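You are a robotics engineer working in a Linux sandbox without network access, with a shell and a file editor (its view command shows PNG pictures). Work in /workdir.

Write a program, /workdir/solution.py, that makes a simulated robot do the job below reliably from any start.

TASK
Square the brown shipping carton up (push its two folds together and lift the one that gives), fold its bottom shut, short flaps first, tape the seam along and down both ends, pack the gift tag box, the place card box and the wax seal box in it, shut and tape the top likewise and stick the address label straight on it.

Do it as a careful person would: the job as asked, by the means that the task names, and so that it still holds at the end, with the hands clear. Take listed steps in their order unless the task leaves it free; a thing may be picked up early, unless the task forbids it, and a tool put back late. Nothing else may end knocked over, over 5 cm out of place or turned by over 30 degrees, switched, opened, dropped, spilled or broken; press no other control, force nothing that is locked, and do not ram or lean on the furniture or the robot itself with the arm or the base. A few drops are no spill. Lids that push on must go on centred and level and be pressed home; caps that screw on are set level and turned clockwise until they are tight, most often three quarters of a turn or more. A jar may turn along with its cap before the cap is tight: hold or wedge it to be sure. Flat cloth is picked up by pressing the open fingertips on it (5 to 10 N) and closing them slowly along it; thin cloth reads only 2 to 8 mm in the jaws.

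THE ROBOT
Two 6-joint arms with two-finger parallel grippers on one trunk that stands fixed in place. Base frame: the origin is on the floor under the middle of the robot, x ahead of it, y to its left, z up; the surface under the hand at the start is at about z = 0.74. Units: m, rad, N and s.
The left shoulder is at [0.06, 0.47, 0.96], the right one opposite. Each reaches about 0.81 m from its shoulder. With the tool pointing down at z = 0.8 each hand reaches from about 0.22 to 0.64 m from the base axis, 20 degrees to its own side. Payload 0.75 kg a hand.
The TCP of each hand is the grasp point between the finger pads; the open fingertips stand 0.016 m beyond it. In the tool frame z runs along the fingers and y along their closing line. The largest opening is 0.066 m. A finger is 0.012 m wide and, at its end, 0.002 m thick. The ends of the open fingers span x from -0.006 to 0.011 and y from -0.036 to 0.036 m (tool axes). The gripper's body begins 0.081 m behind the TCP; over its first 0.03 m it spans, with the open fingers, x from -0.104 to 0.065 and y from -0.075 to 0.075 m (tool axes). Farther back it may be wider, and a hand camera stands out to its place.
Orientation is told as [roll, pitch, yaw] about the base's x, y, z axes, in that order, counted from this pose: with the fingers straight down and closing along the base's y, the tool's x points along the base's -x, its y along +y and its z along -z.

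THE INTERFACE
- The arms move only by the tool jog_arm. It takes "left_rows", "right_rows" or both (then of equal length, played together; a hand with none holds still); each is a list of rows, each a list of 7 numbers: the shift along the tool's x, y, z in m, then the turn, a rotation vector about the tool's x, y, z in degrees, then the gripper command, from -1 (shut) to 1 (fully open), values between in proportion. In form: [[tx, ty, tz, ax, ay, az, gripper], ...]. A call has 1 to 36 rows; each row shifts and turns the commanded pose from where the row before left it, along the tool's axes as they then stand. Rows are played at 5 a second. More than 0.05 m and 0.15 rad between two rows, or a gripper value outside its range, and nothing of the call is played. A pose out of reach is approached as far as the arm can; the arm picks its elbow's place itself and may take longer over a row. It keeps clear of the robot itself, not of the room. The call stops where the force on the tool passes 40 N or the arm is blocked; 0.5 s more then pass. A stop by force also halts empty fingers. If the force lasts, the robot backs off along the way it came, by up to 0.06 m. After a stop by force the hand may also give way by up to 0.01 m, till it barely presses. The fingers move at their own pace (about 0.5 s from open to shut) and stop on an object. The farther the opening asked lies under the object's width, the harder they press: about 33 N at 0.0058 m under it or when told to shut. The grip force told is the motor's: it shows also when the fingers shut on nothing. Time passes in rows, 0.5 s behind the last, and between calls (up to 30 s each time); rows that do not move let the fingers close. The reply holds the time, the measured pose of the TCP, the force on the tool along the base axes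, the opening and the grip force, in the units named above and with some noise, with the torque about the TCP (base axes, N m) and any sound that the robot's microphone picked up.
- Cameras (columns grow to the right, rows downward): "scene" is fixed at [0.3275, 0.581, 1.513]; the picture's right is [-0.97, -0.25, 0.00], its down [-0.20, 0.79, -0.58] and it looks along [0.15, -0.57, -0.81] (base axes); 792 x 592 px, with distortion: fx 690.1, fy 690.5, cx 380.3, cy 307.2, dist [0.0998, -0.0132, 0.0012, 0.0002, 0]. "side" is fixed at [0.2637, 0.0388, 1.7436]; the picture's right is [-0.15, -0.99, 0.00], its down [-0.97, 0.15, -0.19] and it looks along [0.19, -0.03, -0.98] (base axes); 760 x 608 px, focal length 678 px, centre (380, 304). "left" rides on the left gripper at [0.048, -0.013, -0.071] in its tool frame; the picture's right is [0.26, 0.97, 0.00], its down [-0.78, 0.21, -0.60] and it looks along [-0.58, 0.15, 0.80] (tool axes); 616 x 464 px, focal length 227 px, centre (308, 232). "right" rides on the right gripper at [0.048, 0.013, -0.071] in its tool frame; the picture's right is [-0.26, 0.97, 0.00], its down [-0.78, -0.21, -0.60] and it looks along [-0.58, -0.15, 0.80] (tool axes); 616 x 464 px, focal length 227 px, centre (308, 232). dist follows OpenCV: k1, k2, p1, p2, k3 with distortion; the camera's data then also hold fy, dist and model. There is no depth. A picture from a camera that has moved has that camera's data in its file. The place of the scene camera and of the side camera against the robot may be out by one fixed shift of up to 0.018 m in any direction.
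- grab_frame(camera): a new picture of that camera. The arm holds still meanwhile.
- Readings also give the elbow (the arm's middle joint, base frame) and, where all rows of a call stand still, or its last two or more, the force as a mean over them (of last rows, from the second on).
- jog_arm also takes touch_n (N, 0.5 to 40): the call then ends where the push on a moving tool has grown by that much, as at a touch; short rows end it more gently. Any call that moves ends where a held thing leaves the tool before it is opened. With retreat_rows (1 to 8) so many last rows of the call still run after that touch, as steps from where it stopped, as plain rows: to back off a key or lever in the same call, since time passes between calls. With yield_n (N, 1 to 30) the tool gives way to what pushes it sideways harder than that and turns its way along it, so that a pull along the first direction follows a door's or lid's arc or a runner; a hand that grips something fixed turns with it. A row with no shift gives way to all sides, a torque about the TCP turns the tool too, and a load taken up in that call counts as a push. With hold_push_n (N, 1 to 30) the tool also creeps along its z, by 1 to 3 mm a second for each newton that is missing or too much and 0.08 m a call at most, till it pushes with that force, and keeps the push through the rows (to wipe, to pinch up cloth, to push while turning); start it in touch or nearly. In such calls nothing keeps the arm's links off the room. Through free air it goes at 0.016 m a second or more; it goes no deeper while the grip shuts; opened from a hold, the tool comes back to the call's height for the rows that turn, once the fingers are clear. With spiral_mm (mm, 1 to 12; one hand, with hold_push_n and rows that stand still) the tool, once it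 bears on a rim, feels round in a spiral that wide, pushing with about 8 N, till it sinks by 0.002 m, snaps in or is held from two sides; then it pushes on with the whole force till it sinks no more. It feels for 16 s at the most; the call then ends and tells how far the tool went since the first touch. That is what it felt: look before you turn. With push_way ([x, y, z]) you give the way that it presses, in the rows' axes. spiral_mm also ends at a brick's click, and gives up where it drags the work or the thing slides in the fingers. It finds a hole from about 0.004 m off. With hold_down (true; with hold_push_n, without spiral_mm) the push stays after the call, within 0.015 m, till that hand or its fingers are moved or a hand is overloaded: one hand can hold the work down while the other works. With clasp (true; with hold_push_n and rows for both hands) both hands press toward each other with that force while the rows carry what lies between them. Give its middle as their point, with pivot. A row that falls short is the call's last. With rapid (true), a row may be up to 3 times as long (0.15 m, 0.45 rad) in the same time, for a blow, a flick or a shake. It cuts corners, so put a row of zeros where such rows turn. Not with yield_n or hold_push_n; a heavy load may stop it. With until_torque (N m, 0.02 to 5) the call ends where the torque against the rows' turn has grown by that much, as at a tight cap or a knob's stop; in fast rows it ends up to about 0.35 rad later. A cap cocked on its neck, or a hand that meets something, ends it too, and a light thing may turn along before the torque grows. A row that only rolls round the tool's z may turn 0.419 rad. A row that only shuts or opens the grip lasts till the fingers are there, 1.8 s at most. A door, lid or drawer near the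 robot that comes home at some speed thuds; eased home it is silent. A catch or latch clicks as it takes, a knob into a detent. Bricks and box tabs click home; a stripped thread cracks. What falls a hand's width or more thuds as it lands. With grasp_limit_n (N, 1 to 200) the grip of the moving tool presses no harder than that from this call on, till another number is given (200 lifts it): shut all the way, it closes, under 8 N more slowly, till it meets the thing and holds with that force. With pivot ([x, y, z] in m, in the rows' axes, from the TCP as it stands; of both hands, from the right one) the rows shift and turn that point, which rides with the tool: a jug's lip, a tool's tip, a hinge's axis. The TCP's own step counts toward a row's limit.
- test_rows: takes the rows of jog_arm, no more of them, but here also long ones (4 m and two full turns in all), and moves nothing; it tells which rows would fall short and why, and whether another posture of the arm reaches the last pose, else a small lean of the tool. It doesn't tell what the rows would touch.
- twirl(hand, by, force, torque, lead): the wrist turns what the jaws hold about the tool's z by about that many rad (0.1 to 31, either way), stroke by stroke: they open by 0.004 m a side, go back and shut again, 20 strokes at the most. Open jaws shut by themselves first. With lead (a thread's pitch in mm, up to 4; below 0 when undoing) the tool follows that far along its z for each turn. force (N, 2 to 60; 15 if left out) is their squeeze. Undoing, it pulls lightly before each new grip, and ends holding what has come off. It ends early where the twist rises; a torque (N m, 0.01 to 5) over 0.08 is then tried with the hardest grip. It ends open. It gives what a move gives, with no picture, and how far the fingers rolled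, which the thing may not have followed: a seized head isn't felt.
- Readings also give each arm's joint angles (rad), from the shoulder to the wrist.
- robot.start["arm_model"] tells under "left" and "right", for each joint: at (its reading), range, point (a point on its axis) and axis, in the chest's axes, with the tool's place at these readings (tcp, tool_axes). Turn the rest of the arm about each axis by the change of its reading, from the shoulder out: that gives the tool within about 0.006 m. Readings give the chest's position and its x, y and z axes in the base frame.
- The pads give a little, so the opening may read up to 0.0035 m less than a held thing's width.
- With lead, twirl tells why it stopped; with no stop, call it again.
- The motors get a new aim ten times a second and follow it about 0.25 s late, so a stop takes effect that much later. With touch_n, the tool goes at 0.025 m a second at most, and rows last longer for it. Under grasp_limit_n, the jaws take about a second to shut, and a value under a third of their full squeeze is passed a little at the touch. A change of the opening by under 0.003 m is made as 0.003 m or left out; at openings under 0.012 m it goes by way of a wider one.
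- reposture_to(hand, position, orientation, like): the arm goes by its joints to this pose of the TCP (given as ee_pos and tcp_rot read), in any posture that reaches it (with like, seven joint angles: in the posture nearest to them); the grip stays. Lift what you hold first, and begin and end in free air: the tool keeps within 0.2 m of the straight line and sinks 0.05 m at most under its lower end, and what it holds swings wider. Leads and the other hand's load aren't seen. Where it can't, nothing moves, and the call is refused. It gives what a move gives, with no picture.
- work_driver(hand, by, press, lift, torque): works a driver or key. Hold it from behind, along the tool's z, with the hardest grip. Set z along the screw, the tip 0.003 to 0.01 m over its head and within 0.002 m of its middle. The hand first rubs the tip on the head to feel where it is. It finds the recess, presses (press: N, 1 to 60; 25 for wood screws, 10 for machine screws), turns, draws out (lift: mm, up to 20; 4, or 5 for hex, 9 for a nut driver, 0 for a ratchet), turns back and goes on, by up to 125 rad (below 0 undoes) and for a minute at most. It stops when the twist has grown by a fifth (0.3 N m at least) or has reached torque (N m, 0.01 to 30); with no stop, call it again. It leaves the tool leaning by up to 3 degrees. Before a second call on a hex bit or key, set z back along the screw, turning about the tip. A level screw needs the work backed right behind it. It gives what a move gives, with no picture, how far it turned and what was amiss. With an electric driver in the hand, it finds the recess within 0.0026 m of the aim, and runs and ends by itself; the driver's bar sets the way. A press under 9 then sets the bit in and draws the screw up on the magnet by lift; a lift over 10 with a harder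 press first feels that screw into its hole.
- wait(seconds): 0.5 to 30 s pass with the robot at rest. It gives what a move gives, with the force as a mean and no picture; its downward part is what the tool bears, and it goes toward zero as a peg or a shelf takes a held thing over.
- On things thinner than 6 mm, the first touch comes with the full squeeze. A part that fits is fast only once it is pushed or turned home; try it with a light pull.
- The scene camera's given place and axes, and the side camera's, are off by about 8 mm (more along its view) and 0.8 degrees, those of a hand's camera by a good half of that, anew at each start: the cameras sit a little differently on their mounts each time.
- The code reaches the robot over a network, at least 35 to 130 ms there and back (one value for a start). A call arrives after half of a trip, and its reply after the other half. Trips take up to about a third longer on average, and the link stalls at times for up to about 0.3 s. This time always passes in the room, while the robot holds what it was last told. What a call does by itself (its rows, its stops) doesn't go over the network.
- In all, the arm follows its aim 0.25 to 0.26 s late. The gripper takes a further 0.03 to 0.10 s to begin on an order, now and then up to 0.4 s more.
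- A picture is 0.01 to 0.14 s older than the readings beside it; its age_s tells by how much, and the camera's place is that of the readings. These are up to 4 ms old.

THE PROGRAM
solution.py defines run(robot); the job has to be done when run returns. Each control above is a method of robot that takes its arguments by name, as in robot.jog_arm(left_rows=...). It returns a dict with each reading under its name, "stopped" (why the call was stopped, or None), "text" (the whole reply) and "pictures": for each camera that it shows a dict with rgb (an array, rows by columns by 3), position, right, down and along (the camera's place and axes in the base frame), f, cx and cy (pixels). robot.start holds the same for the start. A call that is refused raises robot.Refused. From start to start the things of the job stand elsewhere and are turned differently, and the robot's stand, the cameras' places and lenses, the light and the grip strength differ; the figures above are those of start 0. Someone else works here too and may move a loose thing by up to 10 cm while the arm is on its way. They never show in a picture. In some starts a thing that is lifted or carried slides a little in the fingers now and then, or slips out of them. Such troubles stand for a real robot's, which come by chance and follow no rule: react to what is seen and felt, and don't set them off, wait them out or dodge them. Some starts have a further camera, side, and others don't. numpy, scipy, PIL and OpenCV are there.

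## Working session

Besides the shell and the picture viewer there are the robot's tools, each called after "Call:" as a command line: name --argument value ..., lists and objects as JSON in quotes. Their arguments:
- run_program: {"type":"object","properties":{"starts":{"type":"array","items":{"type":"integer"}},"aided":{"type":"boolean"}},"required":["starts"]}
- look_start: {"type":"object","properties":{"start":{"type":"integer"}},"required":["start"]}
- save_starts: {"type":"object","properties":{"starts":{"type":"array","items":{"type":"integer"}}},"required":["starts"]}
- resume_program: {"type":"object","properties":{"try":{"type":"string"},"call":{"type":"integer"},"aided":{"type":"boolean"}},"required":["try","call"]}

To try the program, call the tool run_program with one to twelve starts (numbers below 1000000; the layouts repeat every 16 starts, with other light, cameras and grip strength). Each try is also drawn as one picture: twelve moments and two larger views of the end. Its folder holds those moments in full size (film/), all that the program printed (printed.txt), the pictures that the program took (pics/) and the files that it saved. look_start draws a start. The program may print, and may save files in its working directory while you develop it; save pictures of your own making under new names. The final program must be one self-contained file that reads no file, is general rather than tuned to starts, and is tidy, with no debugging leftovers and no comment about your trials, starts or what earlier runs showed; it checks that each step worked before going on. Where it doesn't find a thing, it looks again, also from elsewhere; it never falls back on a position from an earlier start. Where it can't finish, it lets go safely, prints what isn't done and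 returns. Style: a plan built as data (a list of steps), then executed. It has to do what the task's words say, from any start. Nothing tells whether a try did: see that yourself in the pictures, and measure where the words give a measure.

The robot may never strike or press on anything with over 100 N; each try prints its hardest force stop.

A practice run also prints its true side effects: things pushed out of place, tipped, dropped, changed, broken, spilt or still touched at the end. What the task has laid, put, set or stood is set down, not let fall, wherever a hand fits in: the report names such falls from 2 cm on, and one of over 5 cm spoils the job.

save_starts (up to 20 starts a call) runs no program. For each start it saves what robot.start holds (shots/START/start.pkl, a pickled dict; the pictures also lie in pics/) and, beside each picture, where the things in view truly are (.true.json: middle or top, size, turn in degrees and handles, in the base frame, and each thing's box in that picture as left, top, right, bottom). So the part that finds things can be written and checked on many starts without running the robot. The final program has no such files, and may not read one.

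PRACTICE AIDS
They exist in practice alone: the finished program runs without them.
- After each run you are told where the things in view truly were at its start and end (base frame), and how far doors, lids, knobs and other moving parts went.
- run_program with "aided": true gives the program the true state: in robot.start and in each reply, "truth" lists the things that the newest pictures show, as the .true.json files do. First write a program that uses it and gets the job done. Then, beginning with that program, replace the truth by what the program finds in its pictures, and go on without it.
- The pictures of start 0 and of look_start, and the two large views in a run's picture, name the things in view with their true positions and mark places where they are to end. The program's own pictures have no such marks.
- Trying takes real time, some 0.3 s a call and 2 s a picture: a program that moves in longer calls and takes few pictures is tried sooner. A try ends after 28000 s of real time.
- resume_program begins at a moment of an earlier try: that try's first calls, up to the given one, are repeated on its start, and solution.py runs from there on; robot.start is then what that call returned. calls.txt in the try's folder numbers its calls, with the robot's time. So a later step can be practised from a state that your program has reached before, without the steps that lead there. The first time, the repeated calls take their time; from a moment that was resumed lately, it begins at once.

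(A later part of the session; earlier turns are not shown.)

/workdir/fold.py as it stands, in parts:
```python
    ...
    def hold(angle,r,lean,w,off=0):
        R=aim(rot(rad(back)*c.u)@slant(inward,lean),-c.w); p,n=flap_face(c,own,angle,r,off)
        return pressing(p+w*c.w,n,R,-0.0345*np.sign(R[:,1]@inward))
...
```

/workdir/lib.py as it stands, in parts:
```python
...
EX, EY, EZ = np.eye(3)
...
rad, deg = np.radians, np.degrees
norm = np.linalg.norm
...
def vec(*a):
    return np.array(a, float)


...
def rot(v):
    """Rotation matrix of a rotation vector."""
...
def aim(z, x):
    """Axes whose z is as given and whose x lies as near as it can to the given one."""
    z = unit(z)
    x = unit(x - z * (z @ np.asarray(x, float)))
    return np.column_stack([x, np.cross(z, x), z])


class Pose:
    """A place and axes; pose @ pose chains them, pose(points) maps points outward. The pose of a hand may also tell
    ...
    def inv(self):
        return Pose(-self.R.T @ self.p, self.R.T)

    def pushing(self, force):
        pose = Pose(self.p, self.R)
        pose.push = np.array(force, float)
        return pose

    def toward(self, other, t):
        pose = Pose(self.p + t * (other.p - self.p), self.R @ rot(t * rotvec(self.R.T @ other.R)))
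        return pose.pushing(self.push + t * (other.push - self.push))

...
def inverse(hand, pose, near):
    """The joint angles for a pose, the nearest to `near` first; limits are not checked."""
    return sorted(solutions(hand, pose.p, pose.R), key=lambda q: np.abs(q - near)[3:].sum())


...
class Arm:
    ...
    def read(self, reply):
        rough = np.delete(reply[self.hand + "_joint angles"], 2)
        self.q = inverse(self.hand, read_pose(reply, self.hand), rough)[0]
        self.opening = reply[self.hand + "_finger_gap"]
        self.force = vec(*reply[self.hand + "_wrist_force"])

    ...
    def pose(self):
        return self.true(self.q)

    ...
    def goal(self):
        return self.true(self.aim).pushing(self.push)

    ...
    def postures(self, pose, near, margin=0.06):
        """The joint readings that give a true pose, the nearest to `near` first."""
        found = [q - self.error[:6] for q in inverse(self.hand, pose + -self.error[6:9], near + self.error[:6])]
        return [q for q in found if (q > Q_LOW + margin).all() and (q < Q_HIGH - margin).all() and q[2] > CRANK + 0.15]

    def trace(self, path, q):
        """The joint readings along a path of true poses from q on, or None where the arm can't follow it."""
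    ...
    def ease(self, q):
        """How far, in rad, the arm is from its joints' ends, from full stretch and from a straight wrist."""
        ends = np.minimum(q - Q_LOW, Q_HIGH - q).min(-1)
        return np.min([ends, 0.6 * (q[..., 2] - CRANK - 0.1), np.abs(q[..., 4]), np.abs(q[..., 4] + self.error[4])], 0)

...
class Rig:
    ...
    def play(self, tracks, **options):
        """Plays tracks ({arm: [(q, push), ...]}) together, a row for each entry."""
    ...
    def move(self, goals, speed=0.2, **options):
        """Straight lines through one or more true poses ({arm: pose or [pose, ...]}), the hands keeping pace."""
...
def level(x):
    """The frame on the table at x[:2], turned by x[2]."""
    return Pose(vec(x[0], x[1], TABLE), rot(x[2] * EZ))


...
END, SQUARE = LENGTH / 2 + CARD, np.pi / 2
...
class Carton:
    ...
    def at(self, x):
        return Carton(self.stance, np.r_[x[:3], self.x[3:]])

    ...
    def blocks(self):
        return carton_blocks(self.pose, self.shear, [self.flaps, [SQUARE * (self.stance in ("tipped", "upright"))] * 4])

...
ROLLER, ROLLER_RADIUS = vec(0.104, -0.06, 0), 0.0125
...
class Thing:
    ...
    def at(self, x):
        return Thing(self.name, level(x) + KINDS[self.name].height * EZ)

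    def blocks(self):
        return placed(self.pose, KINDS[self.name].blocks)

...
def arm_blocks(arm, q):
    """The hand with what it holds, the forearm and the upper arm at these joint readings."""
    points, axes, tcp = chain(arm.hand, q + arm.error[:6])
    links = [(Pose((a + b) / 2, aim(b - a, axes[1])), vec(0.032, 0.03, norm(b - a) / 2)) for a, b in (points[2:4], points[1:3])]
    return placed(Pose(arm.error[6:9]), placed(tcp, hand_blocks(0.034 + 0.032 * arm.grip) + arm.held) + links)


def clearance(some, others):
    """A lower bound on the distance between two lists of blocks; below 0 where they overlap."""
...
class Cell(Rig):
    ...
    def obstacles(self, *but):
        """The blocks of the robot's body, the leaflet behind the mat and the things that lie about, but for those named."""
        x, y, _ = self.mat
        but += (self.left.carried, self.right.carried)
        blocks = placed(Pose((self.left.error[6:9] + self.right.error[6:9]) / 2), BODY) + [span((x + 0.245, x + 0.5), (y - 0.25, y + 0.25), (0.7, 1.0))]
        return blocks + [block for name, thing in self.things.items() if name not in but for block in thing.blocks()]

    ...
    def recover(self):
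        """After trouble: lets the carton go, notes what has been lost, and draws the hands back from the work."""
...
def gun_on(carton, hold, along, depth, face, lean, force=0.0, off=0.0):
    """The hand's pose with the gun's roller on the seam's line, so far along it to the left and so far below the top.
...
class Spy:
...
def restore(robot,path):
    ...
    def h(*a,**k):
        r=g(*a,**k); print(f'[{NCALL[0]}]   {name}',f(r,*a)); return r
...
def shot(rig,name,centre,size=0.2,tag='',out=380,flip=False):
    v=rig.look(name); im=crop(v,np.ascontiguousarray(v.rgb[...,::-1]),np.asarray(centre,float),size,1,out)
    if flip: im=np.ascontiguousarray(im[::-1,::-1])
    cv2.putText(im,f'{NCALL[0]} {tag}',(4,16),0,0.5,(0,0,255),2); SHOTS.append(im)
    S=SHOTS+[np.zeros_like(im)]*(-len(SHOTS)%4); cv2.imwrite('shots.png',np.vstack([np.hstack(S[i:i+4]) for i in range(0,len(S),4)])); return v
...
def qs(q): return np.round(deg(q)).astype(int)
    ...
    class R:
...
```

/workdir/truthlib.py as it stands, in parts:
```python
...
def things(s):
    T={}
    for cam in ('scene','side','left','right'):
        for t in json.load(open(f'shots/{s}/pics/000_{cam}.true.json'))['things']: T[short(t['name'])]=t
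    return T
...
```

```bash
cd /workdir && cat src/a_geo.py | sed -n 60,145p; cat > kl.py <<'EOF'
from lib import *
cases=((86,103,183),(86,102,183),(86,104,227),(86,96,183),(86,109,255),(86,97,209),(86,97,482),(86,106,500),(86,98,427),(82,46,455),(82,40,493),(82,44,544))
cells=[restore(None,(run,n,st)) for run,st,n in cases]
for lean,psi,chi in ((25,0,0),(15,0,0),(8,0,0),(8,0,8),(8,10,8),(4,10,8),(4,20,8),(0,10,8),(0,20,8),(0,20,14),(0,30,8)):
    out=[]
    for cell in cells:
        c=cell.carton; arm=cell.left; worst=[]
        for depth in (0.005,0.045):
            P=gun_on(c,arm.hold,END,depth,90,lean); ro=(P@arm.hold.inv())(ROLLER)
            P=Pose(ro,rot(-rad(chi)*EZ)@rot(rad(psi)*c.u*-1))@Pose(-ro)@P
            q=min(inverse('left',P+-arm.error[6:9],arm.aim+arm.error[:6]),key=lambda q:np.abs(q-arm.aim-arm.error[:6]).max())-arm.error[:6]
            B=arm_blocks(arm,q)
            worst.append((deg(arm.ease(q)),min(99,1e3*clearance(B,cell.things['label feeder'].blocks())),min(99,1e3*clearance(B[:-1],cell.obstacles()[:3]))))
        out.append('%3d %3d %3d'%tuple(np.min(worst,0)))
    print('%2d %2d %2d:'%(lean,psi,chi),' |'.join(out), np.round(P.p-0.2*P.R[:,2],2))
EOF
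python3 kl.py
```

```text
class Pose:
    """A place and axes; pose @ pose chains them, pose(points) maps points outward. The pose of a hand may also tell
    with what force the hand is to push there."""
    push = np.zeros(3)

    def __init__(self, p=(0, 0, 0), R=np.eye(3)):
        self.p, self.R = np.array(p, float), np.array(R, float)

    def __matmul__(self, other):
        return Pose(self.p + self.R @ other.p, self.R @ other.R)

    def __call__(self, points):
        return np.asarray(points, float) @ self.R.T + self.p

    def __add__(self, shift):
        return Pose(self.p + shift, self.R)

    def inv(self):
        return Pose(-self.R.T @ self.p, self.R.T)

    def pushing(self, force):
        pose = Pose(self.p, self.R)
        pose.push = np.array(force, float)
        return pose

    def toward(self, other, t):
        pose = Pose(self.p + t * (other.p - self.p), self.R @ rot(t * rotvec(self.R.T @ other.R)))
        return pose.pushing(self.push + t * (other.push - self.push))

    def gap(self, other):
        return norm(other.p - self.p), norm(rotvec(self.R.T @ other.R))


# ---------------------------------------------------------------- the arms' kinematics

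SIDE = {"left": 1, "right": -1}
Q_LOW = vec(-3.054, -1.815, 0.035, -3.054, -1.832, -3.054)
Q_HIGH = vec(3.054, 1.221, 3.106, 3.054, 2.199, 3.054)
UPPER, CRANK, FORE, HAND = np.hypot(0.3, 0.06), np.arctan2(0.06, 0.3), 0.3, 0.2
DOWN = np.diag([-1.0, 1.0, -1.0])
FLANGE = np.array([[0, 0, 1], [0, 1, 0], [-1, 0, 0.0]])
TIP = vec(0.004, 0, 0.016)


def shoulder(hand):
    return vec(0.06, 0.47 * SIDE[hand], 0.96)


def chain(hand, q):
    """Points on the six joint axes, the axes and the pose of the TCP."""
    s, base = SIDE[hand], shoulder(hand)
    R1 = rot(-s * q[0] * EZ)
    elbow = base + R1 @ rot(q[1] * EY) @ vec(0.06, 0, 0.3)
    R3 = R1 @ rot((q[1] + q[2] - np.pi / 2) * EY)
    wrist = elbow + FORE * R3[:, 0]
    R4 = R3 @ rot(-s * q[3] * EX)
    R6 = R4 @ rot(q[4] * EY) @ rot(-s * q[5] * EX)
    axes = [-s * EZ, R1[:, 1], R1[:, 1], -s * R3[:, 0], R4[:, 1], -s * R6[:, 0]]
    points = [base, base, elbow, wrist, wrist, wrist]
    return np.array(points), np.array(axes), Pose(wrist + HAND * R6[:, 0], R6 @ FLANGE)


def forward(hand, q):
    return chain(hand, q)[2]


def solutions(hand, p, R):
    """The two elbow-up sets of joint angles for places and axes of the TCP; the arm is stretched for those out of reach."""
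    s, w = SIDE[hand], p - HAND * R[..., 2] - shoulder(hand)
    bend = np.arccos(np.clip(((w * w).sum(-1) - UPPER ** 2 - FORE ** 2) / (2 * UPPER * FORE), -1, 1))
    turn = np.arctan2(w[..., 1], w[..., 0])
    upper = np.arctan2(np.hypot(w[..., 0], w[..., 1]), w[..., 2]) - np.arctan2(FORE * np.sin(bend), UPPER + FORE * np.cos(bend))
    out, up = np.sin(upper + bend), np.cos(upper + bend)
    x, y, z = np.moveaxis(R @ FLANGE.T, (-2, -1), (0, 1))
    radial, across = x * np.cos(turn) + y * np.sin(turn), y * np.cos(turn) - x * np.sin(turn)
    along, over = radial * out + z * up, z * out - radial * up
    return np.array([np.stack([-s * turn, upper - CRANK, bend + CRANK, -s * np.arctan2(k * across[0], -k * over[0]),
                               k * np.arccos(np.clip(along[0], -1, 1)), -s * np.arctan2(k * along[1], k * along[2])], -1) for k in (1, -1)])


def inverse(hand, pose, near):
    """The joint angles for a pose, the nearest to `near` first; limits are not checked."""
    return sorted(solutions(hand, pose.p, pose.R), key=lambda q: np.abs(q - near)[3:].sum())


25  0  0:  16  95  83 |  7  40  65 |  7  35  86 |  9  92  57 |  9  54  53 |  3  99  96 |  8  87  32 | 17  20  39 |  7  34  22 | -1   9  29 | -6   2  40 |  7  31  21 [0.14 0.4  0.95]
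15  0  0:   9  69  44 |  6  42  37 |  8  37  45 |  1  88  19 |  0  52  18 | 15  97  45 |  0  62   4 | 12   7 -14 | -2  22 -30 | 16  -1   9 | 17  -4  23 |  3  15 -30 [0.14 0.42 0.9 ]
 8  0  0:   8  41   7 |  5  41   4 |  6  38   8 |  0  77   7 | -2  53   5 | 14  81   8 | -4  49  -7 |  9  -3 -19 | -6  22 -42 |  2  -9 -12 |  2 -11   0 |  3   1 -58 [0.13 0.43 0.87]
 8  0  8:  12  36   5 | 11  42   5 | 13  38   9 |  0  75   5 |  0  58   3 | 20  49  33 |  8  33  14 |  1  -2  -8 |  4   5 -10 | 10  -9  21 | 10  -7  40 |-11  -6 -49 [0.16 0.46 0.87]
 8 10  8:  15  49  37 | 14  38  36 | 15  35  41 |  1  70  25 |  1  56  22 | 23  50  51 | 23  30  32 | 18  -8   5 | 17   0  -1 | 25 -14  29 | 24  -1  47 |  7  -8 -40 [0.18 0.47 0.89]
 4 10  8:  14  33  17 | 13  38  16 | 15  36  20 |  0  61   5 |  1  53   3 | 22  51  38 | 16  13  19 |  9 -14   1 | 12   0  -5 | 18 -19  25 | 17  -6  44 | -1 -12 -44 [0.17 0.47 0.87]
 4 20  8:  17  40  49 | 16  33  46 | 18  31  52 |  3  56  25 |  3  48  21 | 25  58  66 | 25   7  45 | 20 -19  12 | 19  -6   5 | 28 -24  44 | 30  -2  53 |  9 -17 -32 [0.19 0.47 0.89]
 0 10  8:  13  15  -2 | 13  37  -4 | 14  35  -1 | -2  51 -15 | -2  49 -18 | 21  51  34 |  9   5  15 |  1 -20 -17 |  5   0 -20 | 11 -23  21 | 10 -12  40 | -9 -20 -48 [0.17 0.47 0.85]
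 0 20  8:  15  22  27 | 15  32  26 | 16  30  30 |  1  49   2 |  2  44  -1 | 24  55  46 | 24   0  26 | 16 -25   4 | 18  -6  -1 | 24 -28  28 | 23 -11  46 |  6 -25 -41 [0.18 0.48 0.87]
 0 20 14:  21  23  39 | 22  33  37 | 23  30  42 |  7  47  12 |  8  44   8 | 30  32  71 | 29  -9  52 | 22 -23  22 | 24 -21  19 | 29 -26  60 | 27  -6  79 | 15 -24 -13 [0.21 0.5  0.87]
 0 30  8:  18  30  55 | 18  27  54 | 19  26  60 |  4  49  20 |  4  39  15 | 27  54  83 | 26  -5  50 | 21 -29  17 | 20 -13  10 | 30 -33  55 | 32  -8  63 | 11 -30 -27 [0.2  0.48 0.89]
```

```bash
cd /workdir && ls runs/076_start6; cat runs/076_start6/out.txt | cut -c1-220 | head -70; tail -45 runs/076_start6/solution.py 2>/dev/null
```

```text
calls.txt
film
film.png
im
log.pkl
out.txt
pics
printed.txt
shots.png
solution.py
V0 [ 63  -4  96 -53  45 -57]
  f=0 M=-0.25 N=2.1 turn=0.4 gap=0.0216 centre [-0.034 -0.011 -0.007] 
[224]   >> ['heard: rip']
  f=6 M=-0.85 N=7.0 turn=-1.5 gap=0.0219 centre [-0.035 -0.01  -0.007] rip
  f=10 M=-0.98 N=8.1 turn=-4.9 gap=0.0227 centre [-0.036 -0.008 -0.007] 
  f=14 M=-1.23 N=10.3 turn=-7.1 gap=0.0235 centre [-0.037 -0.006 -0.007] 
[227]   >> ['heard: rip']
  f=18 M=-1.23 N=10.5 turn=-11.7 gap=0.0251 centre [-0.039 -0.003 -0.007] rip
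  f=0 M=-0.10 N=0.8 turn=-0.8 gap=0.0219 centre [-0.033 -0.01  -0.004] 
[230]   >> ['heard: snap']
V1 [ 61  -3  95 -52  44 121]
  f=0 M=-0.30 N=2.4 turn=-0.2 gap=0.0219 centre [-0.034 -0.011 -0.012] 
  f=6 M=-0.90 N=7.4 turn=-1.3 gap=0.0221 centre [-0.036 -0.01  -0.012] 
  f=10 M=-0.94 N=7.7 turn=-4.6 gap=0.023 centre [-0.038 -0.008 -0.013] 
  f=14 M=-1.15 N=9.5 turn=-7.0 gap=0.0238 centre [-0.039 -0.006 -0.013] 
  f=18 M=-1.68 N=14.1 turn=-7.9 gap=0.024 centre [-0.04  -0.006 -0.013] 
  f=0 M=-0.15 N=1.2 turn=-0.4 gap=0.0219 centre [-0.035 -0.01  -0.012] 
V2 [ 58  -4  95 -38  40 108]
  f=0 M=0.02 N=-0.2 turn=-0.1 gap=0.0216 centre [-0.039 -0.011 -0.02 ] 
  f=6 M=-0.69 N=5.7 turn=-0.6 gap=0.0219 centre [-0.039 -0.011 -0.02 ] 
  f=10 M=-0.90 N=7.5 turn=-3.1 gap=0.0224 centre [-0.04  -0.009 -0.019] 
  f=14 M=-1.03 N=8.6 turn=-6.3 gap=0.0232 centre [-0.042 -0.008 -0.02 ] 
  f=18 M=-1.54 N=12.8 turn=-7.1 gap=0.0235 centre [-0.042 -0.007 -0.02 ] 
  f=0 M=-0.15 N=1.2 turn=-0.1 gap=0.0219 centre [-0.039 -0.01  -0.019] 
V3 [ 66   0  95 -65  51 -46]
  f=0 M=-0.14 N=1.2 turn=-0.0 gap=0.0219 centre [-0.035 -0.011 -0.009] 
[317]   >> ['heard: rip']
  f=6 M=-0.69 N=5.9 turn=-0.4 gap=0.0219 centre [-0.036 -0.011 -0.009] rip
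[318]   >> ['heard: rip']
  f=10 M=-0.93 N=8.1 turn=-2.7 gap=0.0227 centre [-0.037 -0.009 -0.009] rip
  f=14 M=-0.94 N=8.3 turn=-7.9 gap=0.024 centre [-0.04  -0.007 -0.009] 
  f=18 M=-1.20 N=10.8 turn=-9.7 gap=0.0246 centre [-0.041 -0.005 -0.009] 
  f=0 M=-0.11 N=1.0 turn=0.0 gap=0.0219 centre [-0.037 -0.011 -0.009] 
[323]   >> ['heard: snap']
V4 [ 61  -6  96 -40  42 -69]
  f=0 M=-0.02 N=0.2 turn=-0.4 gap=0.0216 centre [-0.038 -0.01  -0.006] 
[348]   >> ['heard: rip']
  f=6 M=-0.65 N=5.3 turn=-0.8 gap=0.0219 centre [-0.038 -0.01  -0.007] rip
  f=10 M=-0.84 N=6.9 turn=-2.9 gap=0.0221 centre [-0.039 -0.009 -0.007] 
[350]   >> ['heard: rip']
  f=14 M=-1.10 N=9.1 turn=-6.1 gap=0.0232 centre [-0.041 -0.007 -0.006] rip
  f=18 M=-1.37 N=11.5 turn=-8.5 gap=0.024 centre [-0.041 -0.006 -0.006] 
  f=0 M=-0.09 N=0.7 turn=0.1 gap=0.0219 centre [-0.037 -0.011 -0.005] 
[354]   >> ['heard: snap']
def show(views,blocks,centre,size=0.45,tag='',out=380):
    for v in views:
        im=crop(v,draw(v,blocks,k=2),np.asarray(centre,float),size,2,out)
        cv2.putText(im,f'{NCALL[0]} {tag}',(4,16),0,0.5,(0,0,255),2); SHOTS.append(im)
    S=SHOTS+[np.zeros_like(im)]*(-len(SHOTS)%4); cv2.imwrite('shots.png',np.vstack([np.hstack(S[i:i+4]) for i in range(0,len(S),4)]))
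def cs(c): return f'{c.stance} {np.round(c.x[:2],4)} {np.round(deg(c.x[2:]),1)}'
def keep(views,name): pickle.dump([plain({k:v for k,v in dict(name=w.name,rgb=w.rgb,f=w.f,c=w.c,dist=w.dist,pose=w.pose,white=w.white).items()}) for w in views],open(f'views_{name}.pkl','wb'))
def kept(path):
    out=[]
    for d in unplain(pickle.load(open(path,'rb'))): out.append(View(d['name'],dict(rgb=d['rgb'],f=d['f'][0],fy=d['f'][1],cx=d['c'][0],cy=d['c'][1],dist=d['dist']),d['pose'],d['white']))
    return out

def gun_err(cell,tag,c=None,off=vec(0.0055,-0.003,0)):
    g=TRUTH['red_tape_gun']; L=cell.left; P=L.pose@GUN_HOLD.inv(); c=c or cell.carton
    h=vec(*g['handles'][0])-g['centre']; a=lambda v: deg(np.arctan2(v[2],-v@c.u)); d=a(h)-a(P.R@vec(-0.0934,-0.0173,0))
    roller=vec(*g['centre'])+off+P.R@rot(-rad(d)*EZ)@vec(0.1375,-0.0505,0); loc=lambda p: np.round(c.level.R.T@(p-c.top)*1e3).astype(int)
    print(f'[{NCALL[0]}] {tag} lean',round(a(-P.R[:,0])),'+',round(d,1),'roller',loc(P(ROLLER)),loc(roller),'skew',round(g['yaw']-deg(c.x[2])),'F',np.round(c.level.R.T@L.force),'gap',L.opening,'C',TRUTH['C']['centre'][:2],TRUTH['C']['yaw'])
def qs(q): return np.round(deg(q)).astype(int)
RESUME=(73,218,6)
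def gt(cell,tag):
    g=TRUTH['red_tape_gun']; L=cell.left; K=cell.carton; P=L.pose@L.hold.inv(); C=TRUTH['C']
    R=rot(rad(C['yaw'])*EZ); u,w=R[:,0],R[:,1]; off=vec(*C['centre'])*(1,1,0); mid=min((off+k*0.077*w for k in (1,-1)),key=lambda m:norm(m[:2]-K.x[:2]))+K.top[2]*EZ
    an=lambda v: deg(np.arctan2(v[2],-v@u)); h=vec(*g['handles'][0])-g['centre']; dl=an(h)-an(P.R@vec(-0.0934,-0.0173,0))
    roller=vec(*g['centre'])+P.R@rot(-rad(dl)*EZ)@vec(0.1375,-0.0505,0); I=lambda v: np.round(v*1e3).astype(int)
    fl=[v['now'] for k,v in sorted(TRUTH.items()) if 'now' in v and ('front' in k or 'back' in k) and 'flap' in k and v['now']>20]
    print(f'[{NCALL[0]}]',tag,'lean',round(an(-P.R[:,0])),'%+.1f'%dl,'miss',I(K.level.R.T@L.miss),'true',I(R.T@(roller-mid)),'F',np.round(K.level.R.T@L.force).astype(int),'gap',L.opening,'C',C['centre'][:2],fl,cell.reply.get('heard',''))
def main(cell):
    left,right=cell.left,cell.right
    carton = cell.things['carton'] = cell.carton.folded(90, 90, 90, 90)
    for tag,tip,lam,roll in (('V0',(-0.072,-0.0155),42,-1),('V1',(-0.066,-0.024),42,1),('V2',(-0.066,-0.021),49,1),('V3',(-0.066,-0.024),34,-1),('V4',(-0.072,-0.008),49,-1)):
        hold=tips_at(vec(tip[0], -0.0276, tip[1]), aim(slant(EX, lam), roll*EX))
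        try:
            if tag!='V0':
                take(cell, left, "tape gun", [(hold, rad(vec(*lean, 0))) for lean in ((0,0),(6,0),(-6,0))], 0.047, 200)
            cell.carry(left,'tape gun',hold)
            way=Way(left,[[gun_on(carton,hold,-0.06,0,0,40,0,off) for off in (0.1,0.02,0)]]); cell.begin(way); print(tag,qs(way.q))
            cell.move({left:way.path[2]},0.05)
            for f in (0,6,10,14,18,0):
                cell.move({left:gun_on(carton,hold,-0.06,0,0,40,f,-0.0004*f).pushing(-f*EZ)},0.03)
                G=left.pose@hold.inv(); M=(vec(*cell.reply['left_wrist_torque'])-np.cross(G.p-left.pose.p,-9.81*0.36*EZ))@carton.w
                g=TRUTH['red_tape_gun']; h=vec(*g['handles'][0])-g['centre']; an=lambda v: deg(np.arctan2(v[2],-v@carton.u))
                print(f'  f={f} M={M:.2f} N={-M/((G(ROLLER)-left.pose.p)@carton.u):.1f} turn={an(h)-an(G.R@vec(-0.0934,-0.0173,0)):.1f} gap={left.opening} centre',np.round(G.inv()(g['centre']),3),cell.reply.get('heard',''))
                if f==18: shot(cell,'left',left.pose.p,0.1,tag)
            cell.move({left:way.path[0]}); put_back(cell,left); cell.things['tape gun']=cell.spot(cell.views(*cell.fixed),[cell.things['tape gun']])[0]
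        except Trouble as e: print(tag,'TROUBLE',e)
```

```bash
cd /workdir && cat > gtl.py <<'EOF'
def gt(cell,tag):
    g=TRUTH['red_tape_gun']; L=cell.left; K=cell.carton; P=L.pose@L.hold.inv(); C=TRUTH['C']
    R=rot(rad(C['yaw'])*EZ); u,w=R[:,0],R[:,1]; off=vec(*C['centre'])*(1,1,0); mid=min((off+k*0.077*w for k in (1,-1)),key=lambda m:norm(m[:2]-K.x[:2]))+K.top[2]*EZ
    an=lambda v: deg(np.arctan2(v[1],-v[0])); h=P.R.T@(vec(*g['handles'][0])-g['centre']); dl=an(h)-an(vec(-0.0934,-0.0173,0))
    roller=vec(*g['centre'])+P.R@rot(-rad(dl)*EZ)@vec(0.1375,-0.0505,0); I=lambda v: np.round(v*1e3).astype(int)
    M=(vec(*cell.reply['left_wrist_torque'])-np.cross(P.p-L.pose.p,-9.81*0.36*EZ))@P.R[:,2]
    print(f'[{NCALL[0]}]',tag,'lean',round(deg(np.arcsin(-P.R[2,0]))),'%+.1f'%dl,'swiv %.0f'%deg(h[2]/norm(h)),'miss',I(K.level.R.T@L.miss),'true',I(R.T@(roller-mid)),'M %.2f'%M,'gap',L.opening,'C',C['centre'][:2],cell.reply.get('heard',''))
EOF
cat gtl.py > e88.py; cat >> e88.py <<'EOF'
RESUME=(86,182,103)
def on_wall(c,hold,depth,lean,psi,chi,f=0,off=0):
    P=gun_on(c,hold,END,depth,90,lean,f,off); ro=(P@hold.inv())(ROLLER)
    return (Pose(ro,rot(-rad(chi)*EZ)@rot(-rad(psi)*c.u))@Pose(-ro)@P).pushing(P.push)
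def main(cell):
    left,right,c=cell.left,cell.right,cell.carton; hold=left.hold
    for tag,lean,psi,chi,fast in (('A',8,0,8,0),('B',8,15,8,0),('C',2,20,8,0),('D',15,0,0,0.12),('E',22,0,0,0.2)):
        try:
            cell.move({left:[gun_on(c,hold,0.095,0,0,32,0,0.005),gun_on(c,hold,0.095,0,0,30,8,-0.006)]},0.06); gt(cell,tag+' top')
            cell.move({left:[gun_on(c,hold,END+0.014,0,0,27,7,-0.003),gun_on(c,hold,END+0.024,0.002,0,23,3),on_wall(c,hold,0.008,lean,psi,chi,0,0.02 if fast else 0.008)]},0.05); gt(cell,tag+' off')
            if fast:
                cell.move({right:right.goal.pushing(-4*c.u)})
                cell.move({left:on_wall(c,hold,0.008,lean,psi,chi,5,-0.004)},fast); gt(cell,tag+' hit')
                cell.move({left:on_wall(c,hold,0.012,lean,psi,chi,0,0.02)},0.1)
                cell.move({left:on_wall(c,hold,0.016,lean,psi,chi,5,-0.004)},fast); gt(cell,tag+' hit')
            else:
                for f,off,d in ((4,0,0.008),(7,-0.003,0.012),(9,-0.005,0.02),(11,-0.007,0.03)):
                    cell.move({left:on_wall(c,hold,d,lean,psi,chi,f,off),right:right.goal.pushing(-min(6,f-2)*c.u)},0.03); gt(cell,f'{tag} f{f}')
            cell.move({left:on_wall(c,hold,0.02,lean,psi,chi,0,0.03),right:right.goal.pushing(-1*c.u)},0.08)
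            cell.move({left:[gun_on(c,hold,END,0,60,30,0,0.05),gun_on(c,hold,0.095,0,0,32,0,0.05)]},0.1); gt(cell,tag+' away')
            shot(cell,'scene',c.top-END*c.u,0.25,tag)
        except Trouble as e: print(tag,e); cell.recover()
EOF
./mk e88.py
```

```text
(no output)
```

Call:
resume_program --try "runs/086_start103" --call 182 --aided true

```text
start 103: the program ran to its end; ended at 349 s after 29 calls; force stops 0; side effects: order gun is still touched; picture: runs/088_start103/film.png
truly, at the start (base frame, m): brown shipping carton middle [0.458, 0.085, 0.742], turned -97.0 degrees; gift tag box middle [0.436, -0.429, 0.764], turned 69.0 degrees; brown shipping carton inside top [0.418, 0.089, 0.818], turned -97.0 degrees; place card box middle [0.498, -0.298, 0.763], turned 69.0 degrees; wax seal box middle [0.541, -0.392, 0.766], turned 69.0 degrees; address label middle [0.325, 0.343, 0.815], turned -81.0 degrees; brown shipping carton left bottom flap middle [0.382, 0.124, 0.748], turned to 0.0 degrees (shut 90.0, open 0.0); brown shipping carton front bottom flap middle [0.375, 0.095, 0.742], turned to 0.0 degrees (shut 90.0, open 0.0); brown shipping carton left wall middle [0.461, 0.114, 0.748], turned to 2.0 degrees (shut 90.0, open 0.0); brown shipping carton back bottom flap middle [0.357, -0.054, 0.751], turned to 0.0 degrees (shut 90.0, open 0.0); label feeder middle [0.369, 0.35, 0.777], turned -81.0 degrees; brown shipping carton back wall middle [0.44, -0.064, 0.751], turned to 178.0 degrees (shut 90.0, open 0.0); brown shipping carton left top flap middle [0.541, 0.105, 0.748], turned to 0.0 degrees (shut 90.0, open 0.0); brown shipping carton front top flap middle [0.541, 0.075, 0.742], turned to 0.0 degrees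 (shut 90.0, open 0.0); brown shipping carton back top flap middle [0.523, -0.074, 0.751], turned to 0.0 degrees (shut 90.0, open 0.0); red tape gun middle [0.573, 0.384, 0.769], turned -91.0 degrees
truly, at the end (base frame, m): brown shipping carton middle [0.344, 0.002, 0.861], turned -75.0 degrees; gift tag box middle [0.436, -0.429, 0.764], turned 69.0 degrees; brown shipping carton inside top [0.418, 0.022, 0.901], turned -75.0 degrees; place card box middle [0.498, -0.298, 0.763], turned 69.0 degrees; wax seal box middle [0.541, -0.392, 0.766], turned 69.0 degrees; address label middle [0.325, 0.343, 0.815], turned -81.0 degrees; red tape gun middle [0.364, 0.218, 1.081], turned -74.0 degrees; brown shipping carton right bottom flap middle [0.436, -0.044, 0.903], turned to 90.0 degrees (shut 90.0, open 0.0); brown shipping carton right wall middle [0.446, -0.081, 0.861], turned to 89.9 degrees (shut 90.0, open 0.0); brown shipping carton front bottom flap middle [0.381, 0.012, 0.907], turned to 90.3 degrees (shut 90.0, open 0.0); brown shipping carton back bottom flap middle [0.455, 0.032, 0.907], turned to 90.3 degrees (shut 90.0, open 0.0); brown shipping carton right top flap middle [0.446, -0.081, 0.782], turned to 0.0 degrees (shut 90.0, open 0.0); brown shipping carton back wall middle [0.492, 0.042, 0.861], turned to 90.1 degrees (shut 90.0, open 0.0); brown shipping carton left bottom flap middle [0.4, 0.088, 0.903], turned to 90.0 degrees (shut 90.0, open 0.0); brown shipping carton front top flap middle [0.345, 0.002, 0.778], turned to 1.5 degrees (shut 90.0, open 0.0); brown shipping carton back top flap middle [0.492, 0.042, 0.778], turned to 0.4 degrees (shut 90.0, open 0.0)
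truly, parts that move: brown shipping carton left bottom flap turns from 90 (shut) to 0 (open) degrees: 0 at the start, 0 to 90 on the way, 90 at the end; brown shipping carton front bottom flap turns from 90 (shut) to 0 (open) degrees: 0 at the start, 0 to 90.3 on the way, 90.3 at the end; brown shipping carton left wall turns from 90 (shut) to 0 (open) degrees: 2 at the start, 2 to 89.9 on the way, 89.9 at the end; brown shipping carton back bottom flap turns from 90 (shut) to 0 (open) degrees: 0 at the start, 0 to 90.3 on the way, 90.3 at the end; brown shipping carton back wall turns from 90 (shut) to 0 (open) degrees: 178 at the start, 90.1 to 178 on the way, 90.1 at the end; brown shipping carton left top flap turns from 90 (shut) to 0 (open) degrees: 0 at the start, 0 to 0 on the way, 0 at the end; brown shipping carton front top flap turns from 90 (shut) to 0 (open) degrees: 0 at the start, 0 to 2.5 on the way, 1.5 at the end; brown shipping carton back top flap turns from 90 (shut) to 0 (open) degrees: 0 at the start, 0 to 0.4 on the way, 0.4 at the end
```

```bash
cd /workdir && grep -v ">>" runs/088_start103/out.txt
```

```text
[183] A top lean 31 -5.0 swiv -1 miss [-1  4 -5] true [-84   1  14] M 0.91 gap 0.0229 C [0.338, 0.023] rip
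A a hand can't follow its path
[188] B top lean 31 -4.7 swiv -1 miss [-1  3 -6] true [-83   0  13] M 0.89 gap 0.023 C [0.338, 0.024] rip
B a hand can't follow its path
[191] C top lean 31 -4.7 swiv -0 miss [-1  3 -6] true [-83   1  13] M 0.91 gap 0.0229 C [0.338, 0.024] rip
C a hand can't follow its path
[194] D top lean 30 -5.4 swiv -0 miss [ 0  3 -6] true [-80   1  14] M 0.95 gap 0.023 C [0.338, 0.024] rip
[195] D off lean 16 +1.7 swiv -1 miss [ 1 -2 -6] true [-143   -5  -19] M -0.07 gap 0.0219 C [0.339, 0.019] 
[197] D hit lean 15 +1.1 swiv -1 miss [ 6 -8 -4] true [-125   -9  -15] M 0.03 gap 0.0219 C [0.341, 0.008] 
[199] D hit lean 16 +1.6 swiv -1 miss [ 6 -9 -4] true [-126  -11  -25] M -0.10 gap 0.0219 C [0.342, 0.008] 
[201] D away lean 33 +1.6 swiv -1 miss [ 2  0 -5] true [-109   -1   54] M 0.11 gap 0.0219 C [0.342, 0.008] 
[203] E top lean 30 -4.8 swiv -1 miss [ 0  3 -6] true [-99   0  13] M 0.91 gap 0.023 C [0.342, 0.008] rip
[204] E off lean 23 +2.4 swiv 0 miss [ 3  0 -5] true [-162   -4  -19] M -0.08 gap 0.0221 C [0.344, 0.002] 
[206] E hit lean 22 +2.1 swiv 0 miss [ 7 -7 -4] true [-133  -10  -17] M -0.09 gap 0.0221 C [0.344, 0.002] 
[208] E hit lean 22 +2.4 swiv 0 miss [ 6 -9 -3] true [-135  -12  -25] M -0.12 gap 0.0221 C [0.344, 0.002] 
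[210] E away lean 33 +2.2 swiv 0 miss [ 0  0 -6] true [-120   -3   51] M 0.08 gap 0.0221 C [0.344, 0.002] 
```

```bash
cd /workdir && cat > t.py <<'EOF'
exec(open('lib.py').read()); exec(open('e88.py').read())
cell=restore(None,(86,182,103)); left,c=cell.left,cell.carton; hold=left.hold
print(qs(left.aim),qs(left.error[:6]))
for lean,psi,chi in ((15,0,0),(8,0,8),(8,15,8),(2,20,8),(8,15,0)):
  for off in (0.008,0):
    P=on_wall(c,hold,0.008,lean,psi,chi,0,off)
    print(lean,psi,chi,off,[qs(q-left.error[:6]) for q in inverse('left',P+-left.error[6:9],left.aim)],len(left.postures(P,left.aim)))
path=[gun_on(c,hold,0.095,0,0,30,8,-0.006),gun_on(c,hold,END+0.014,0,0,27,7,-0.003),gun_on(c,hold,END+0.024,0.002,0,23,3),on_wall(c,hold,0.008,8,15,8,0,0.008)]
for a,b in zip(path,path[1:]):
    for t in (0,0.25,0.5,0.75): print(qs(inverse('left',a.toward(b,t)+-left.error[6:9],left.aim)[0]-left.error[:6]))
EOF
python3 t.py
```

```text
[ 54 -25 137 -75  40 -24] [ 2  0 -1 -5 -2 -2]
15 0 0 0.008 [array([  32,  -21,  167, -158,   49,   71]), array([  32,  -21,  167,   22,  -46, -109])] 2
15 0 0 0 [array([  35,  -20,  166, -155,   50,   69]), array([  35,  -20,  166,   25,  -47, -111])] 2
8 0 8 0.008 [array([  9,  -4, 166, -16, -67, -88]), array([  9,  -4, 166, 164,  70,  92])] 2
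8 0 8 0 [array([ 12,  -3, 166, -13, -66, -89]), array([ 12,  -3, 166, 167,  70,  91])] 2
8 15 8 0.008 [array([  6, -13, 160, -30, -42, -66]), array([  6, -13, 160, 150,  46, 114])] 2
8 15 8 0 [array([  9, -12, 159, -26, -42, -67]), array([  9, -12, 159, 154,  45, 113])] 2
2 20 8 0.008 [array([  4,  -8, 161, -29, -49, -62]), array([  4,  -8, 161, 151,  52, 118])] 2
2 20 8 0 [array([  7,  -7, 161, -26, -48, -63]), array([  7,  -7, 161, 154,  51, 117])] 2
8 15 0 0.008 [array([ 20, -20, 165,   2, -37, -83]), array([ 20, -20, 165, 182,  41,  97])] 1
8 15 0 0 [array([ 23, -18, 165,   6, -38, -85]), array([  23,  -18,  165, -174,   41,   95])] 1
[  48  -26  148 -103   32    9]
[  46  -28  150 -106   31   12]
[  45  -29  151 -108   30   14]
[  43  -31  153 -111   29   17]
[  41  -33  154 -114   28   20]
[  40  -33  156 -119   28   24]
[  39  -33  157 -123   28   29]
[  38  -34  158 -128   28   34]
[  37  -34  159 -132   28   39]
[  28  -31  160 -160   27   67]
[ 20 -26 161  -4 -27 -89]
[ 12 -20 161 -19 -35 -74]
```

```bash
cd /workdir && python3 - <<'EOF'
from lib import *
L=pickle.load(open('runs/086_start103/log.pkl','rb'))
print([(e['n'],e['kw'].get('camera')) for e in L if e['name']=='grab_frame' and 135<e['n']<200])
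EOF
grep -n "spot\|check_hold" runs/086_start103/out.txt | sed -n 1,40p | cut -c1-150
```

```text
[(141, 'scene'), (142, 'left'), (143, 'right'), (147, 'scene'), (148, 'left'), (149, 'right'), (155, 'scene'), (156, 'right'), (161, 'scene'), (162, 'left'), (163, 'right'), (165, 'scene'), (166, 'left'), (167, 'right'), (192, 'scene'), (193, 'right')]
3:[29]   spot tape gun [0.5674 0.3653 0.7659] -90.9 s=0.77 d=[ 67. 317.]
4:[29]   spot label feeder [0.3531 0.3688 0.7385] -80.5 s=0.70 d=[-147.  321.]
5:[29]   spot gift tag box [ 0.4204 -0.4132  0.7628] 68.6 s=0.80 d=[ -80. -461.]
6:[29]   spot place card box [ 0.4828 -0.2808  0.7617] -111.1 s=0.94 d=[ -17. -329.]
7:[29]   spot wax seal box [ 0.5268 -0.3758  0.7649] 69.1 s=0.67 d=[  27. -424.]
8:[29]   spot lying [0.4421 0.1007] [-96.9   1.4  -0.3  -1.7   0.4   0. ] s=0.77 d=[-58.  53.]
11:[35]   spot lying [0.4425 0.1012] [-96.8   2.2   3.4  -1.7  -1.7   0. ] s=0.77 d=[0. 0.]
12:[42]   spot lying [0.4632 0.068 ] [-105.6    1.5    1.3   -1.7    1.6    0. ] s=0.76 d=[4. 2.]
13:[48]   spot lying [0.4636 0.0689] [-105.7    2.4    0.3   -1.7    1.5    0. ] s=0.77 d=[0. 1.]
14:[57]   spot lying [0.4692 0.0721] [-104.3   28.5    0.2   -0.     1.7    0.5] s=0.77 d=[6. 3.]
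15:[65]   spot lying [0.473  0.0803] [-102.    40.1   -0.1   -0.4    1.2   -3.1] s=0.82 d=[4. 8.]
17:[71]   spot lying [0.4729 0.0792] [-101.8   40.3    0.4   -0.1   -0.2   -0.5] s=0.70 d=[-0. -1.]
18:[80]   spot lying [0.4741 0.087 ] [-100.2   91.8    0.6   -1.     1.1   -1.1] s=0.76 d=[1. 8.]
21:[86]   spot lying [0.4738 0.0856] [-100.4   92.4   -3.3   -0.7    0.2   -2. ] s=0.79 d=[-0. -1.]
22:[95]   spot upturned [0.3984 0.0596] [-75.1  89.9   0.1   0.2  -1.8   1.1] s=0.75 d=[9. 8.]
24:[101]   spot upturned [0.3984 0.0589] [-75.1  89.9   0.2   0.6  -2.    0.7] s=0.77 d=[ 0. -1.]
25:[108]   spot upturned [0.3963 0.0583] [-74.8  88.5   0.1  57.4  -1.9  62.4] s=0.79 d=[-2. -1.]
27:[114]   spot upturned [0.3965 0.0591] [-74.5  89.2  -2.3  56.2  -1.2  55.3] s=0.74 d=[0. 1.]
29:[143]   spot upturned [0.3998 0.059 ] [-74.4  88.2  42.9  88.   43.6  87.9] s=0.83 d=[ 3. -0.]
32:[149]   spot tape gun [0.5671 0.3655 0.7678] -92.7 s=0.49 d=[-0.  0.]
33:[156]   check_hold [-0.0816 -0.0269  0.0001] [0.6 3.9 1.9] gap 0.0219 s=0.46
35:[163]   spot upturned [0.3998 0.0588] [-74.3  88.1  42.7  88.   44.4  87.8] s=0.82 d=[-0. -0.]
41:[193]   check_hold [-0.0841 -0.0284 -0.0005] [-1.4  5.9 11.4] gap 0.0244 s=0.48
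42:[206]   spot upturned [0.3982 0.0737] [-71.1  87.7  89.7  90.   90.6  90. ] s=0.74 d=[ 0. 16.]
45:[212]   spot upturned [0.3977 0.0739] [-71.5  88.4  89.7  90.   90.   90. ] s=0.78 d=[-1.  0.]
46:[216]   spot tape gun [0.5809 0.3722 0.7661] -83.7 s=0.74 d=[15.  5.]
47:[222]   spot tape gun [0.5804 0.3727 0.7686] -85.4 s=0.55 d=[-1.  1.]
48:[229]   check_hold [-0.0809 -0.0271  0.001 ] [0.6 3.3 2.2] gap 0.0219 s=0.50
50:[236]   spot upturned [0.398  0.0737] [-71.7  88.2  89.6  90.   90.2  90. ] s=0.76 d=[ 0. -0.]
56:[266]   check_hold [-0.0846 -0.0285  0.0014] [-1.6  6.5 12.2] gap 0.0246 s=0.47
57:[279]   spot upturned [0.4007 0.0917] [-67.9  87.8  89.9  90.   90.3  90. ] s=0.78 d=[ 3. 18.]
60:[285]   spot upturned [0.4001 0.092 ] [-68.3  88.3  89.9  90.   89.9  90. ] s=0.80 d=[-1.  0.]
61:[289]   spot tape gun [0.5957 0.3792 0.7665] -74.8 s=0.74 d=[15.  8.]
62:[295]   spot tape gun [0.5955 0.3794 0.768 ] -75.8 s=0.55 d=[-0.  0.]
63:[302]   check_hold [-0.0786 -0.0271  0.0027] [0.6 2.1 2. ] gap 0.0219 s=0.45
65:[309]   spot upturned [0.4006 0.0915] [-68.3  88.7  89.8  90.   90.   90. ] s=0.74 d=[ 0. -1.]
72:[339]   check_hold [-0.082  -0.0287  0.0031] [-2.1  5.4 12.8] gap 0.0249 s=0.48
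73:[354]   spot upturned [0.3976 0.1085] [-64.9  87.9  89.9  90.   90.   90. ] s=0.76 d=[-3. 17.]
```

```bash
cd /workdir && python3 - <<'EOF'
import cv2,numpy as np
d='runs/086_start103/im/'
a=cv2.imread(d+'148_left.png'); b=cv2.imread(d+'156_right.png'); c=cv2.imread(d+'193_right.png'); e=cv2.imread(d+'162_left.png')
cv2.imwrite('v/a.png',np.vstack([np.hstack([a,b]),np.hstack([e,c])]))
EOF
```

```text
(no output)
```

View /workdir/v/a.png

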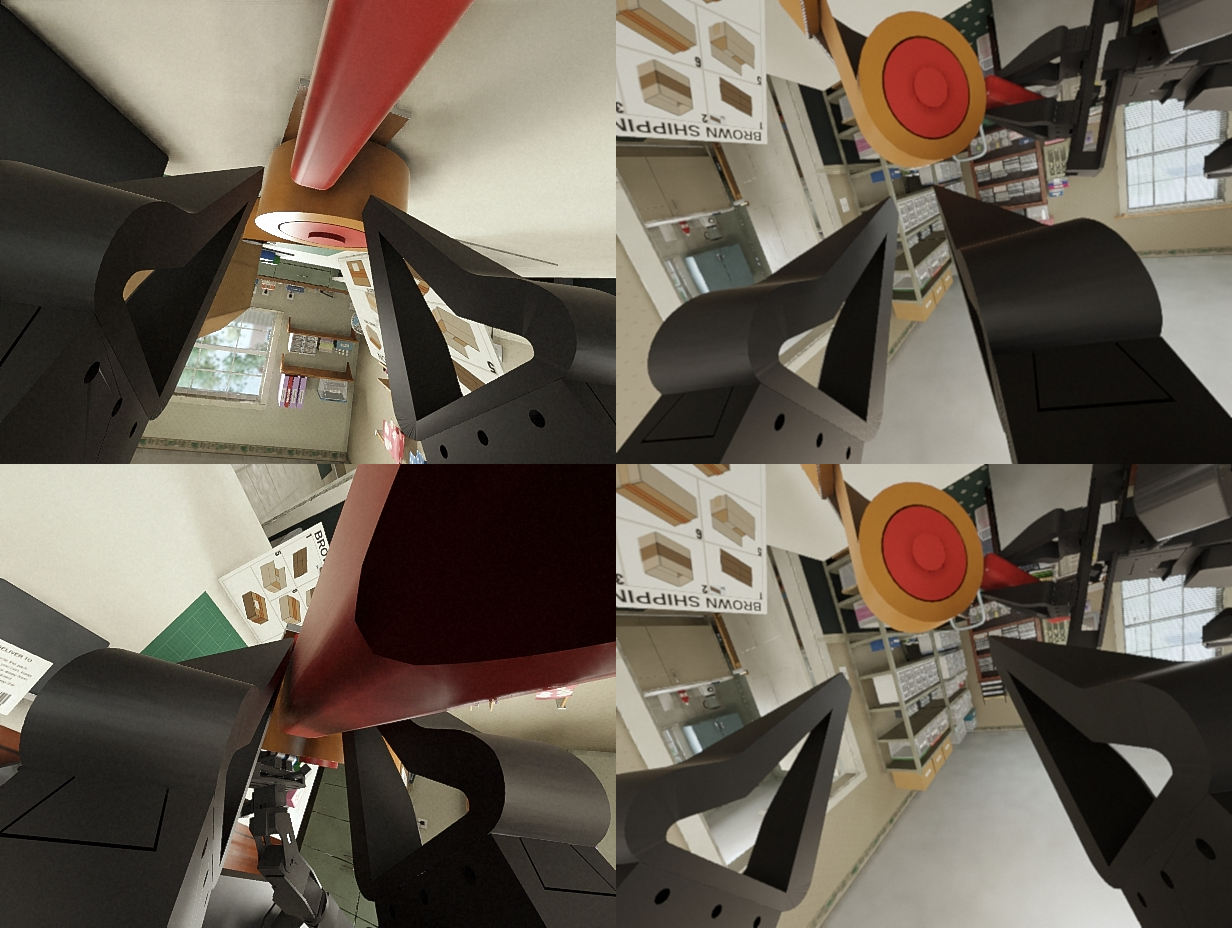

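```bash
cd /workdir && cat gtl.py > e89.py; cat >> e89.py <<'EOF'
RESUME=(86,182,103)
def on_wall(c,hold,depth,lean,psi,chi,f=0,off=0):
    P=gun_on(c,hold,END,depth,90,lean,f,off); ro=(P@hold.inv())(ROLLER)
    return (Pose(ro,rot(-rad(chi)*EZ)@rot(-rad(psi)*c.u))@Pose(-ro)@P).pushing(P.push)
def main(cell):
    left,right,c0=cell.left,cell.right,cell.carton; hold=left.hold; T0=vec(*TRUTH['C']['centre'])
    def now():
        c=cell.things['carton']=c0.at(np.r_[c0.x[:2]+(vec(*TRUTH['C']['centre'])-T0)[:2],c0.x[2]]); return c
    for tag,lean,psi,chi,v in (('A',17,0,0,0.06),('B',17,0,0,0.12),('C',24,0,0,0.12),('D',24,0,0,0.22),('E',12,12,0,0.03),('F',10,25,0,0.03)):
        try:
            c=now()
            cell.move({left:[gun_on(c,hold,0.095,0,0,32,0,0.005),gun_on(c,hold,0.095,0,0,30,7,-0.004)]},0.06)
            cell.move({left:[gun_on(c,hold,END+0.014,0,0,27,6,-0.003),gun_on(c,hold,END+0.024,0.002,0,25,3),on_wall(c,hold,0.004,lean,psi,chi,0,0.008)]},0.05); gt(cell,tag+' off')
            c=now()
            cell.move({right:right.goal.pushing(-4*c.u)})
            if v>0.04:
                P=on_wall(c,hold,0.006,lean,psi,chi,11,-0.007); q=left.trace([P],left.aim)[0]; a=left.aim.copy(); n=max(1,round(0.04/v*5))
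                cell.play({left:[(a+(q-a)*(k+1)/n,P.push*(k+1)/n) for k in range(n)]}); gt(cell,tag+f' hit {n}')
            else:
                for f,off,d in ((5,-0.001,0.006),(8,-0.004,0.012),(11,-0.007,0.025)):
                    cell.move({left:on_wall(c,hold,d,lean,psi,chi,f,off)},0.03); gt(cell,f'{tag} f{f}')
            cell.move({left:on_wall(c,hold,0.01,lean,psi,chi,0,0.025),right:right.goal.pushing(-1*c.u)},0.08)
            cell.move({left:[gun_on(c,hold,END,0,60,30,0,0.06),gun_on(c,hold,0.095,0,0,32,0,0.06)]},0.1); gt(cell,tag+' away')
            shot(cell,'scene',c.top-END*c.u,0.25,tag)
        except Trouble as e: print(tag,e)
EOF
./mk e89.py; cat > t.py <<'EOF'
exec(open('lib.py').read()); exec(open('e89.py').read())
cell=restore(None,(86,182,103)); left,c=cell.left,cell.carton; hold=left.hold
for lean,psi,chi in ((17,0,0),(12,12,0),(10,25,0),(12,12,-5),(10,25,-8)):
  for off in (0.025,0.008,0):
    P=on_wall(c,hold,0.008,lean,psi,chi,0,off)
    print(lean,psi,chi,off,[qs(q-left.error[:6]) for q in inverse('left',P+-left.error[6:9],left.aim)],len(left.postures(P,left.aim)))
EOF
python3 t.py
```

```text
17 0 0 0.025 [array([  28,  -28,  168, -162,   42,   70]), array([  28,  -28,  168,   18,  -39, -110])] 2
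17 0 0 0.008 [array([  33,  -24,  166, -155,   44,   66]), array([  33,  -24,  166,   25,  -41, -114])] 2
17 0 0 0 [array([  36,  -22,  165, -151,   45,   64]), array([  36,  -22,  165,   29,  -42, -116])] 2
12 12 0 0.025 [array([ 16, -26, 166,  -4, -31, -83]), array([ 16, -26, 166, 176,  34,  97])] 1
12 12 0 0.008 [array([ 23, -23, 164,   7, -32, -91]), array([  23,  -23,  164, -173,   35,   89])] 1
12 12 0 0 [array([  25,  -22,  163, -169,   36,   86]), array([ 25, -22, 163,  11, -32, -94])] 2
10 25 0 0.025 [array([  9, -25, 160, -34, -22, -50]), array([  9, -25, 160, 146,  25, 130])] 2
10 25 0 0.008 [array([ 15, -23, 159, -20, -20, -60]), array([ 15, -23, 159, 160,  23, 120])] 2
10 25 0 0 [array([ 18, -22, 158, -14, -19, -65]), array([ 18, -22, 158, 166,  23, 115])] 2
12 12 -5 0.025 [array([  30,  -29,  167, -152,   35,   74]), array([  30,  -29,  167,   28,  -31, -106])] 2
12 12 -5 0.008 [array([  35,  -25,  165, -144,   38,   70]), array([  35,  -25,  165,   36,  -34, -110])] 2
12 12 -5 0 [array([  37,  -24,  164, -141,   39,   68]), array([  37,  -24,  164,   39,  -36, -112])] 2
10 25 -8 0.025 [array([  26,  -31,  164, -149,   20,   79]), array([  26,  -31,  164,   31,  -17, -101])] 2
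10 25 -8 0.008 [array([  31,  -28,  162, -138,   23,   72]), array([  31,  -28,  162,   42,  -20, -108])] 2
10 25 -8 0 [array([  34,  -26,  161, -134,   25,   69]), array([  34,  -26,  161,   46,  -21, -111])] 2
```

```bash
cd /workdir && sed -i "s/('E',12,12,0,0.03),('F',10,25,0,0.03)/('E',12,12,-5,0.03),('F',7,22,-8,0.03)/" e89.py && ./mk e89.py
```

```text
(no output)
```

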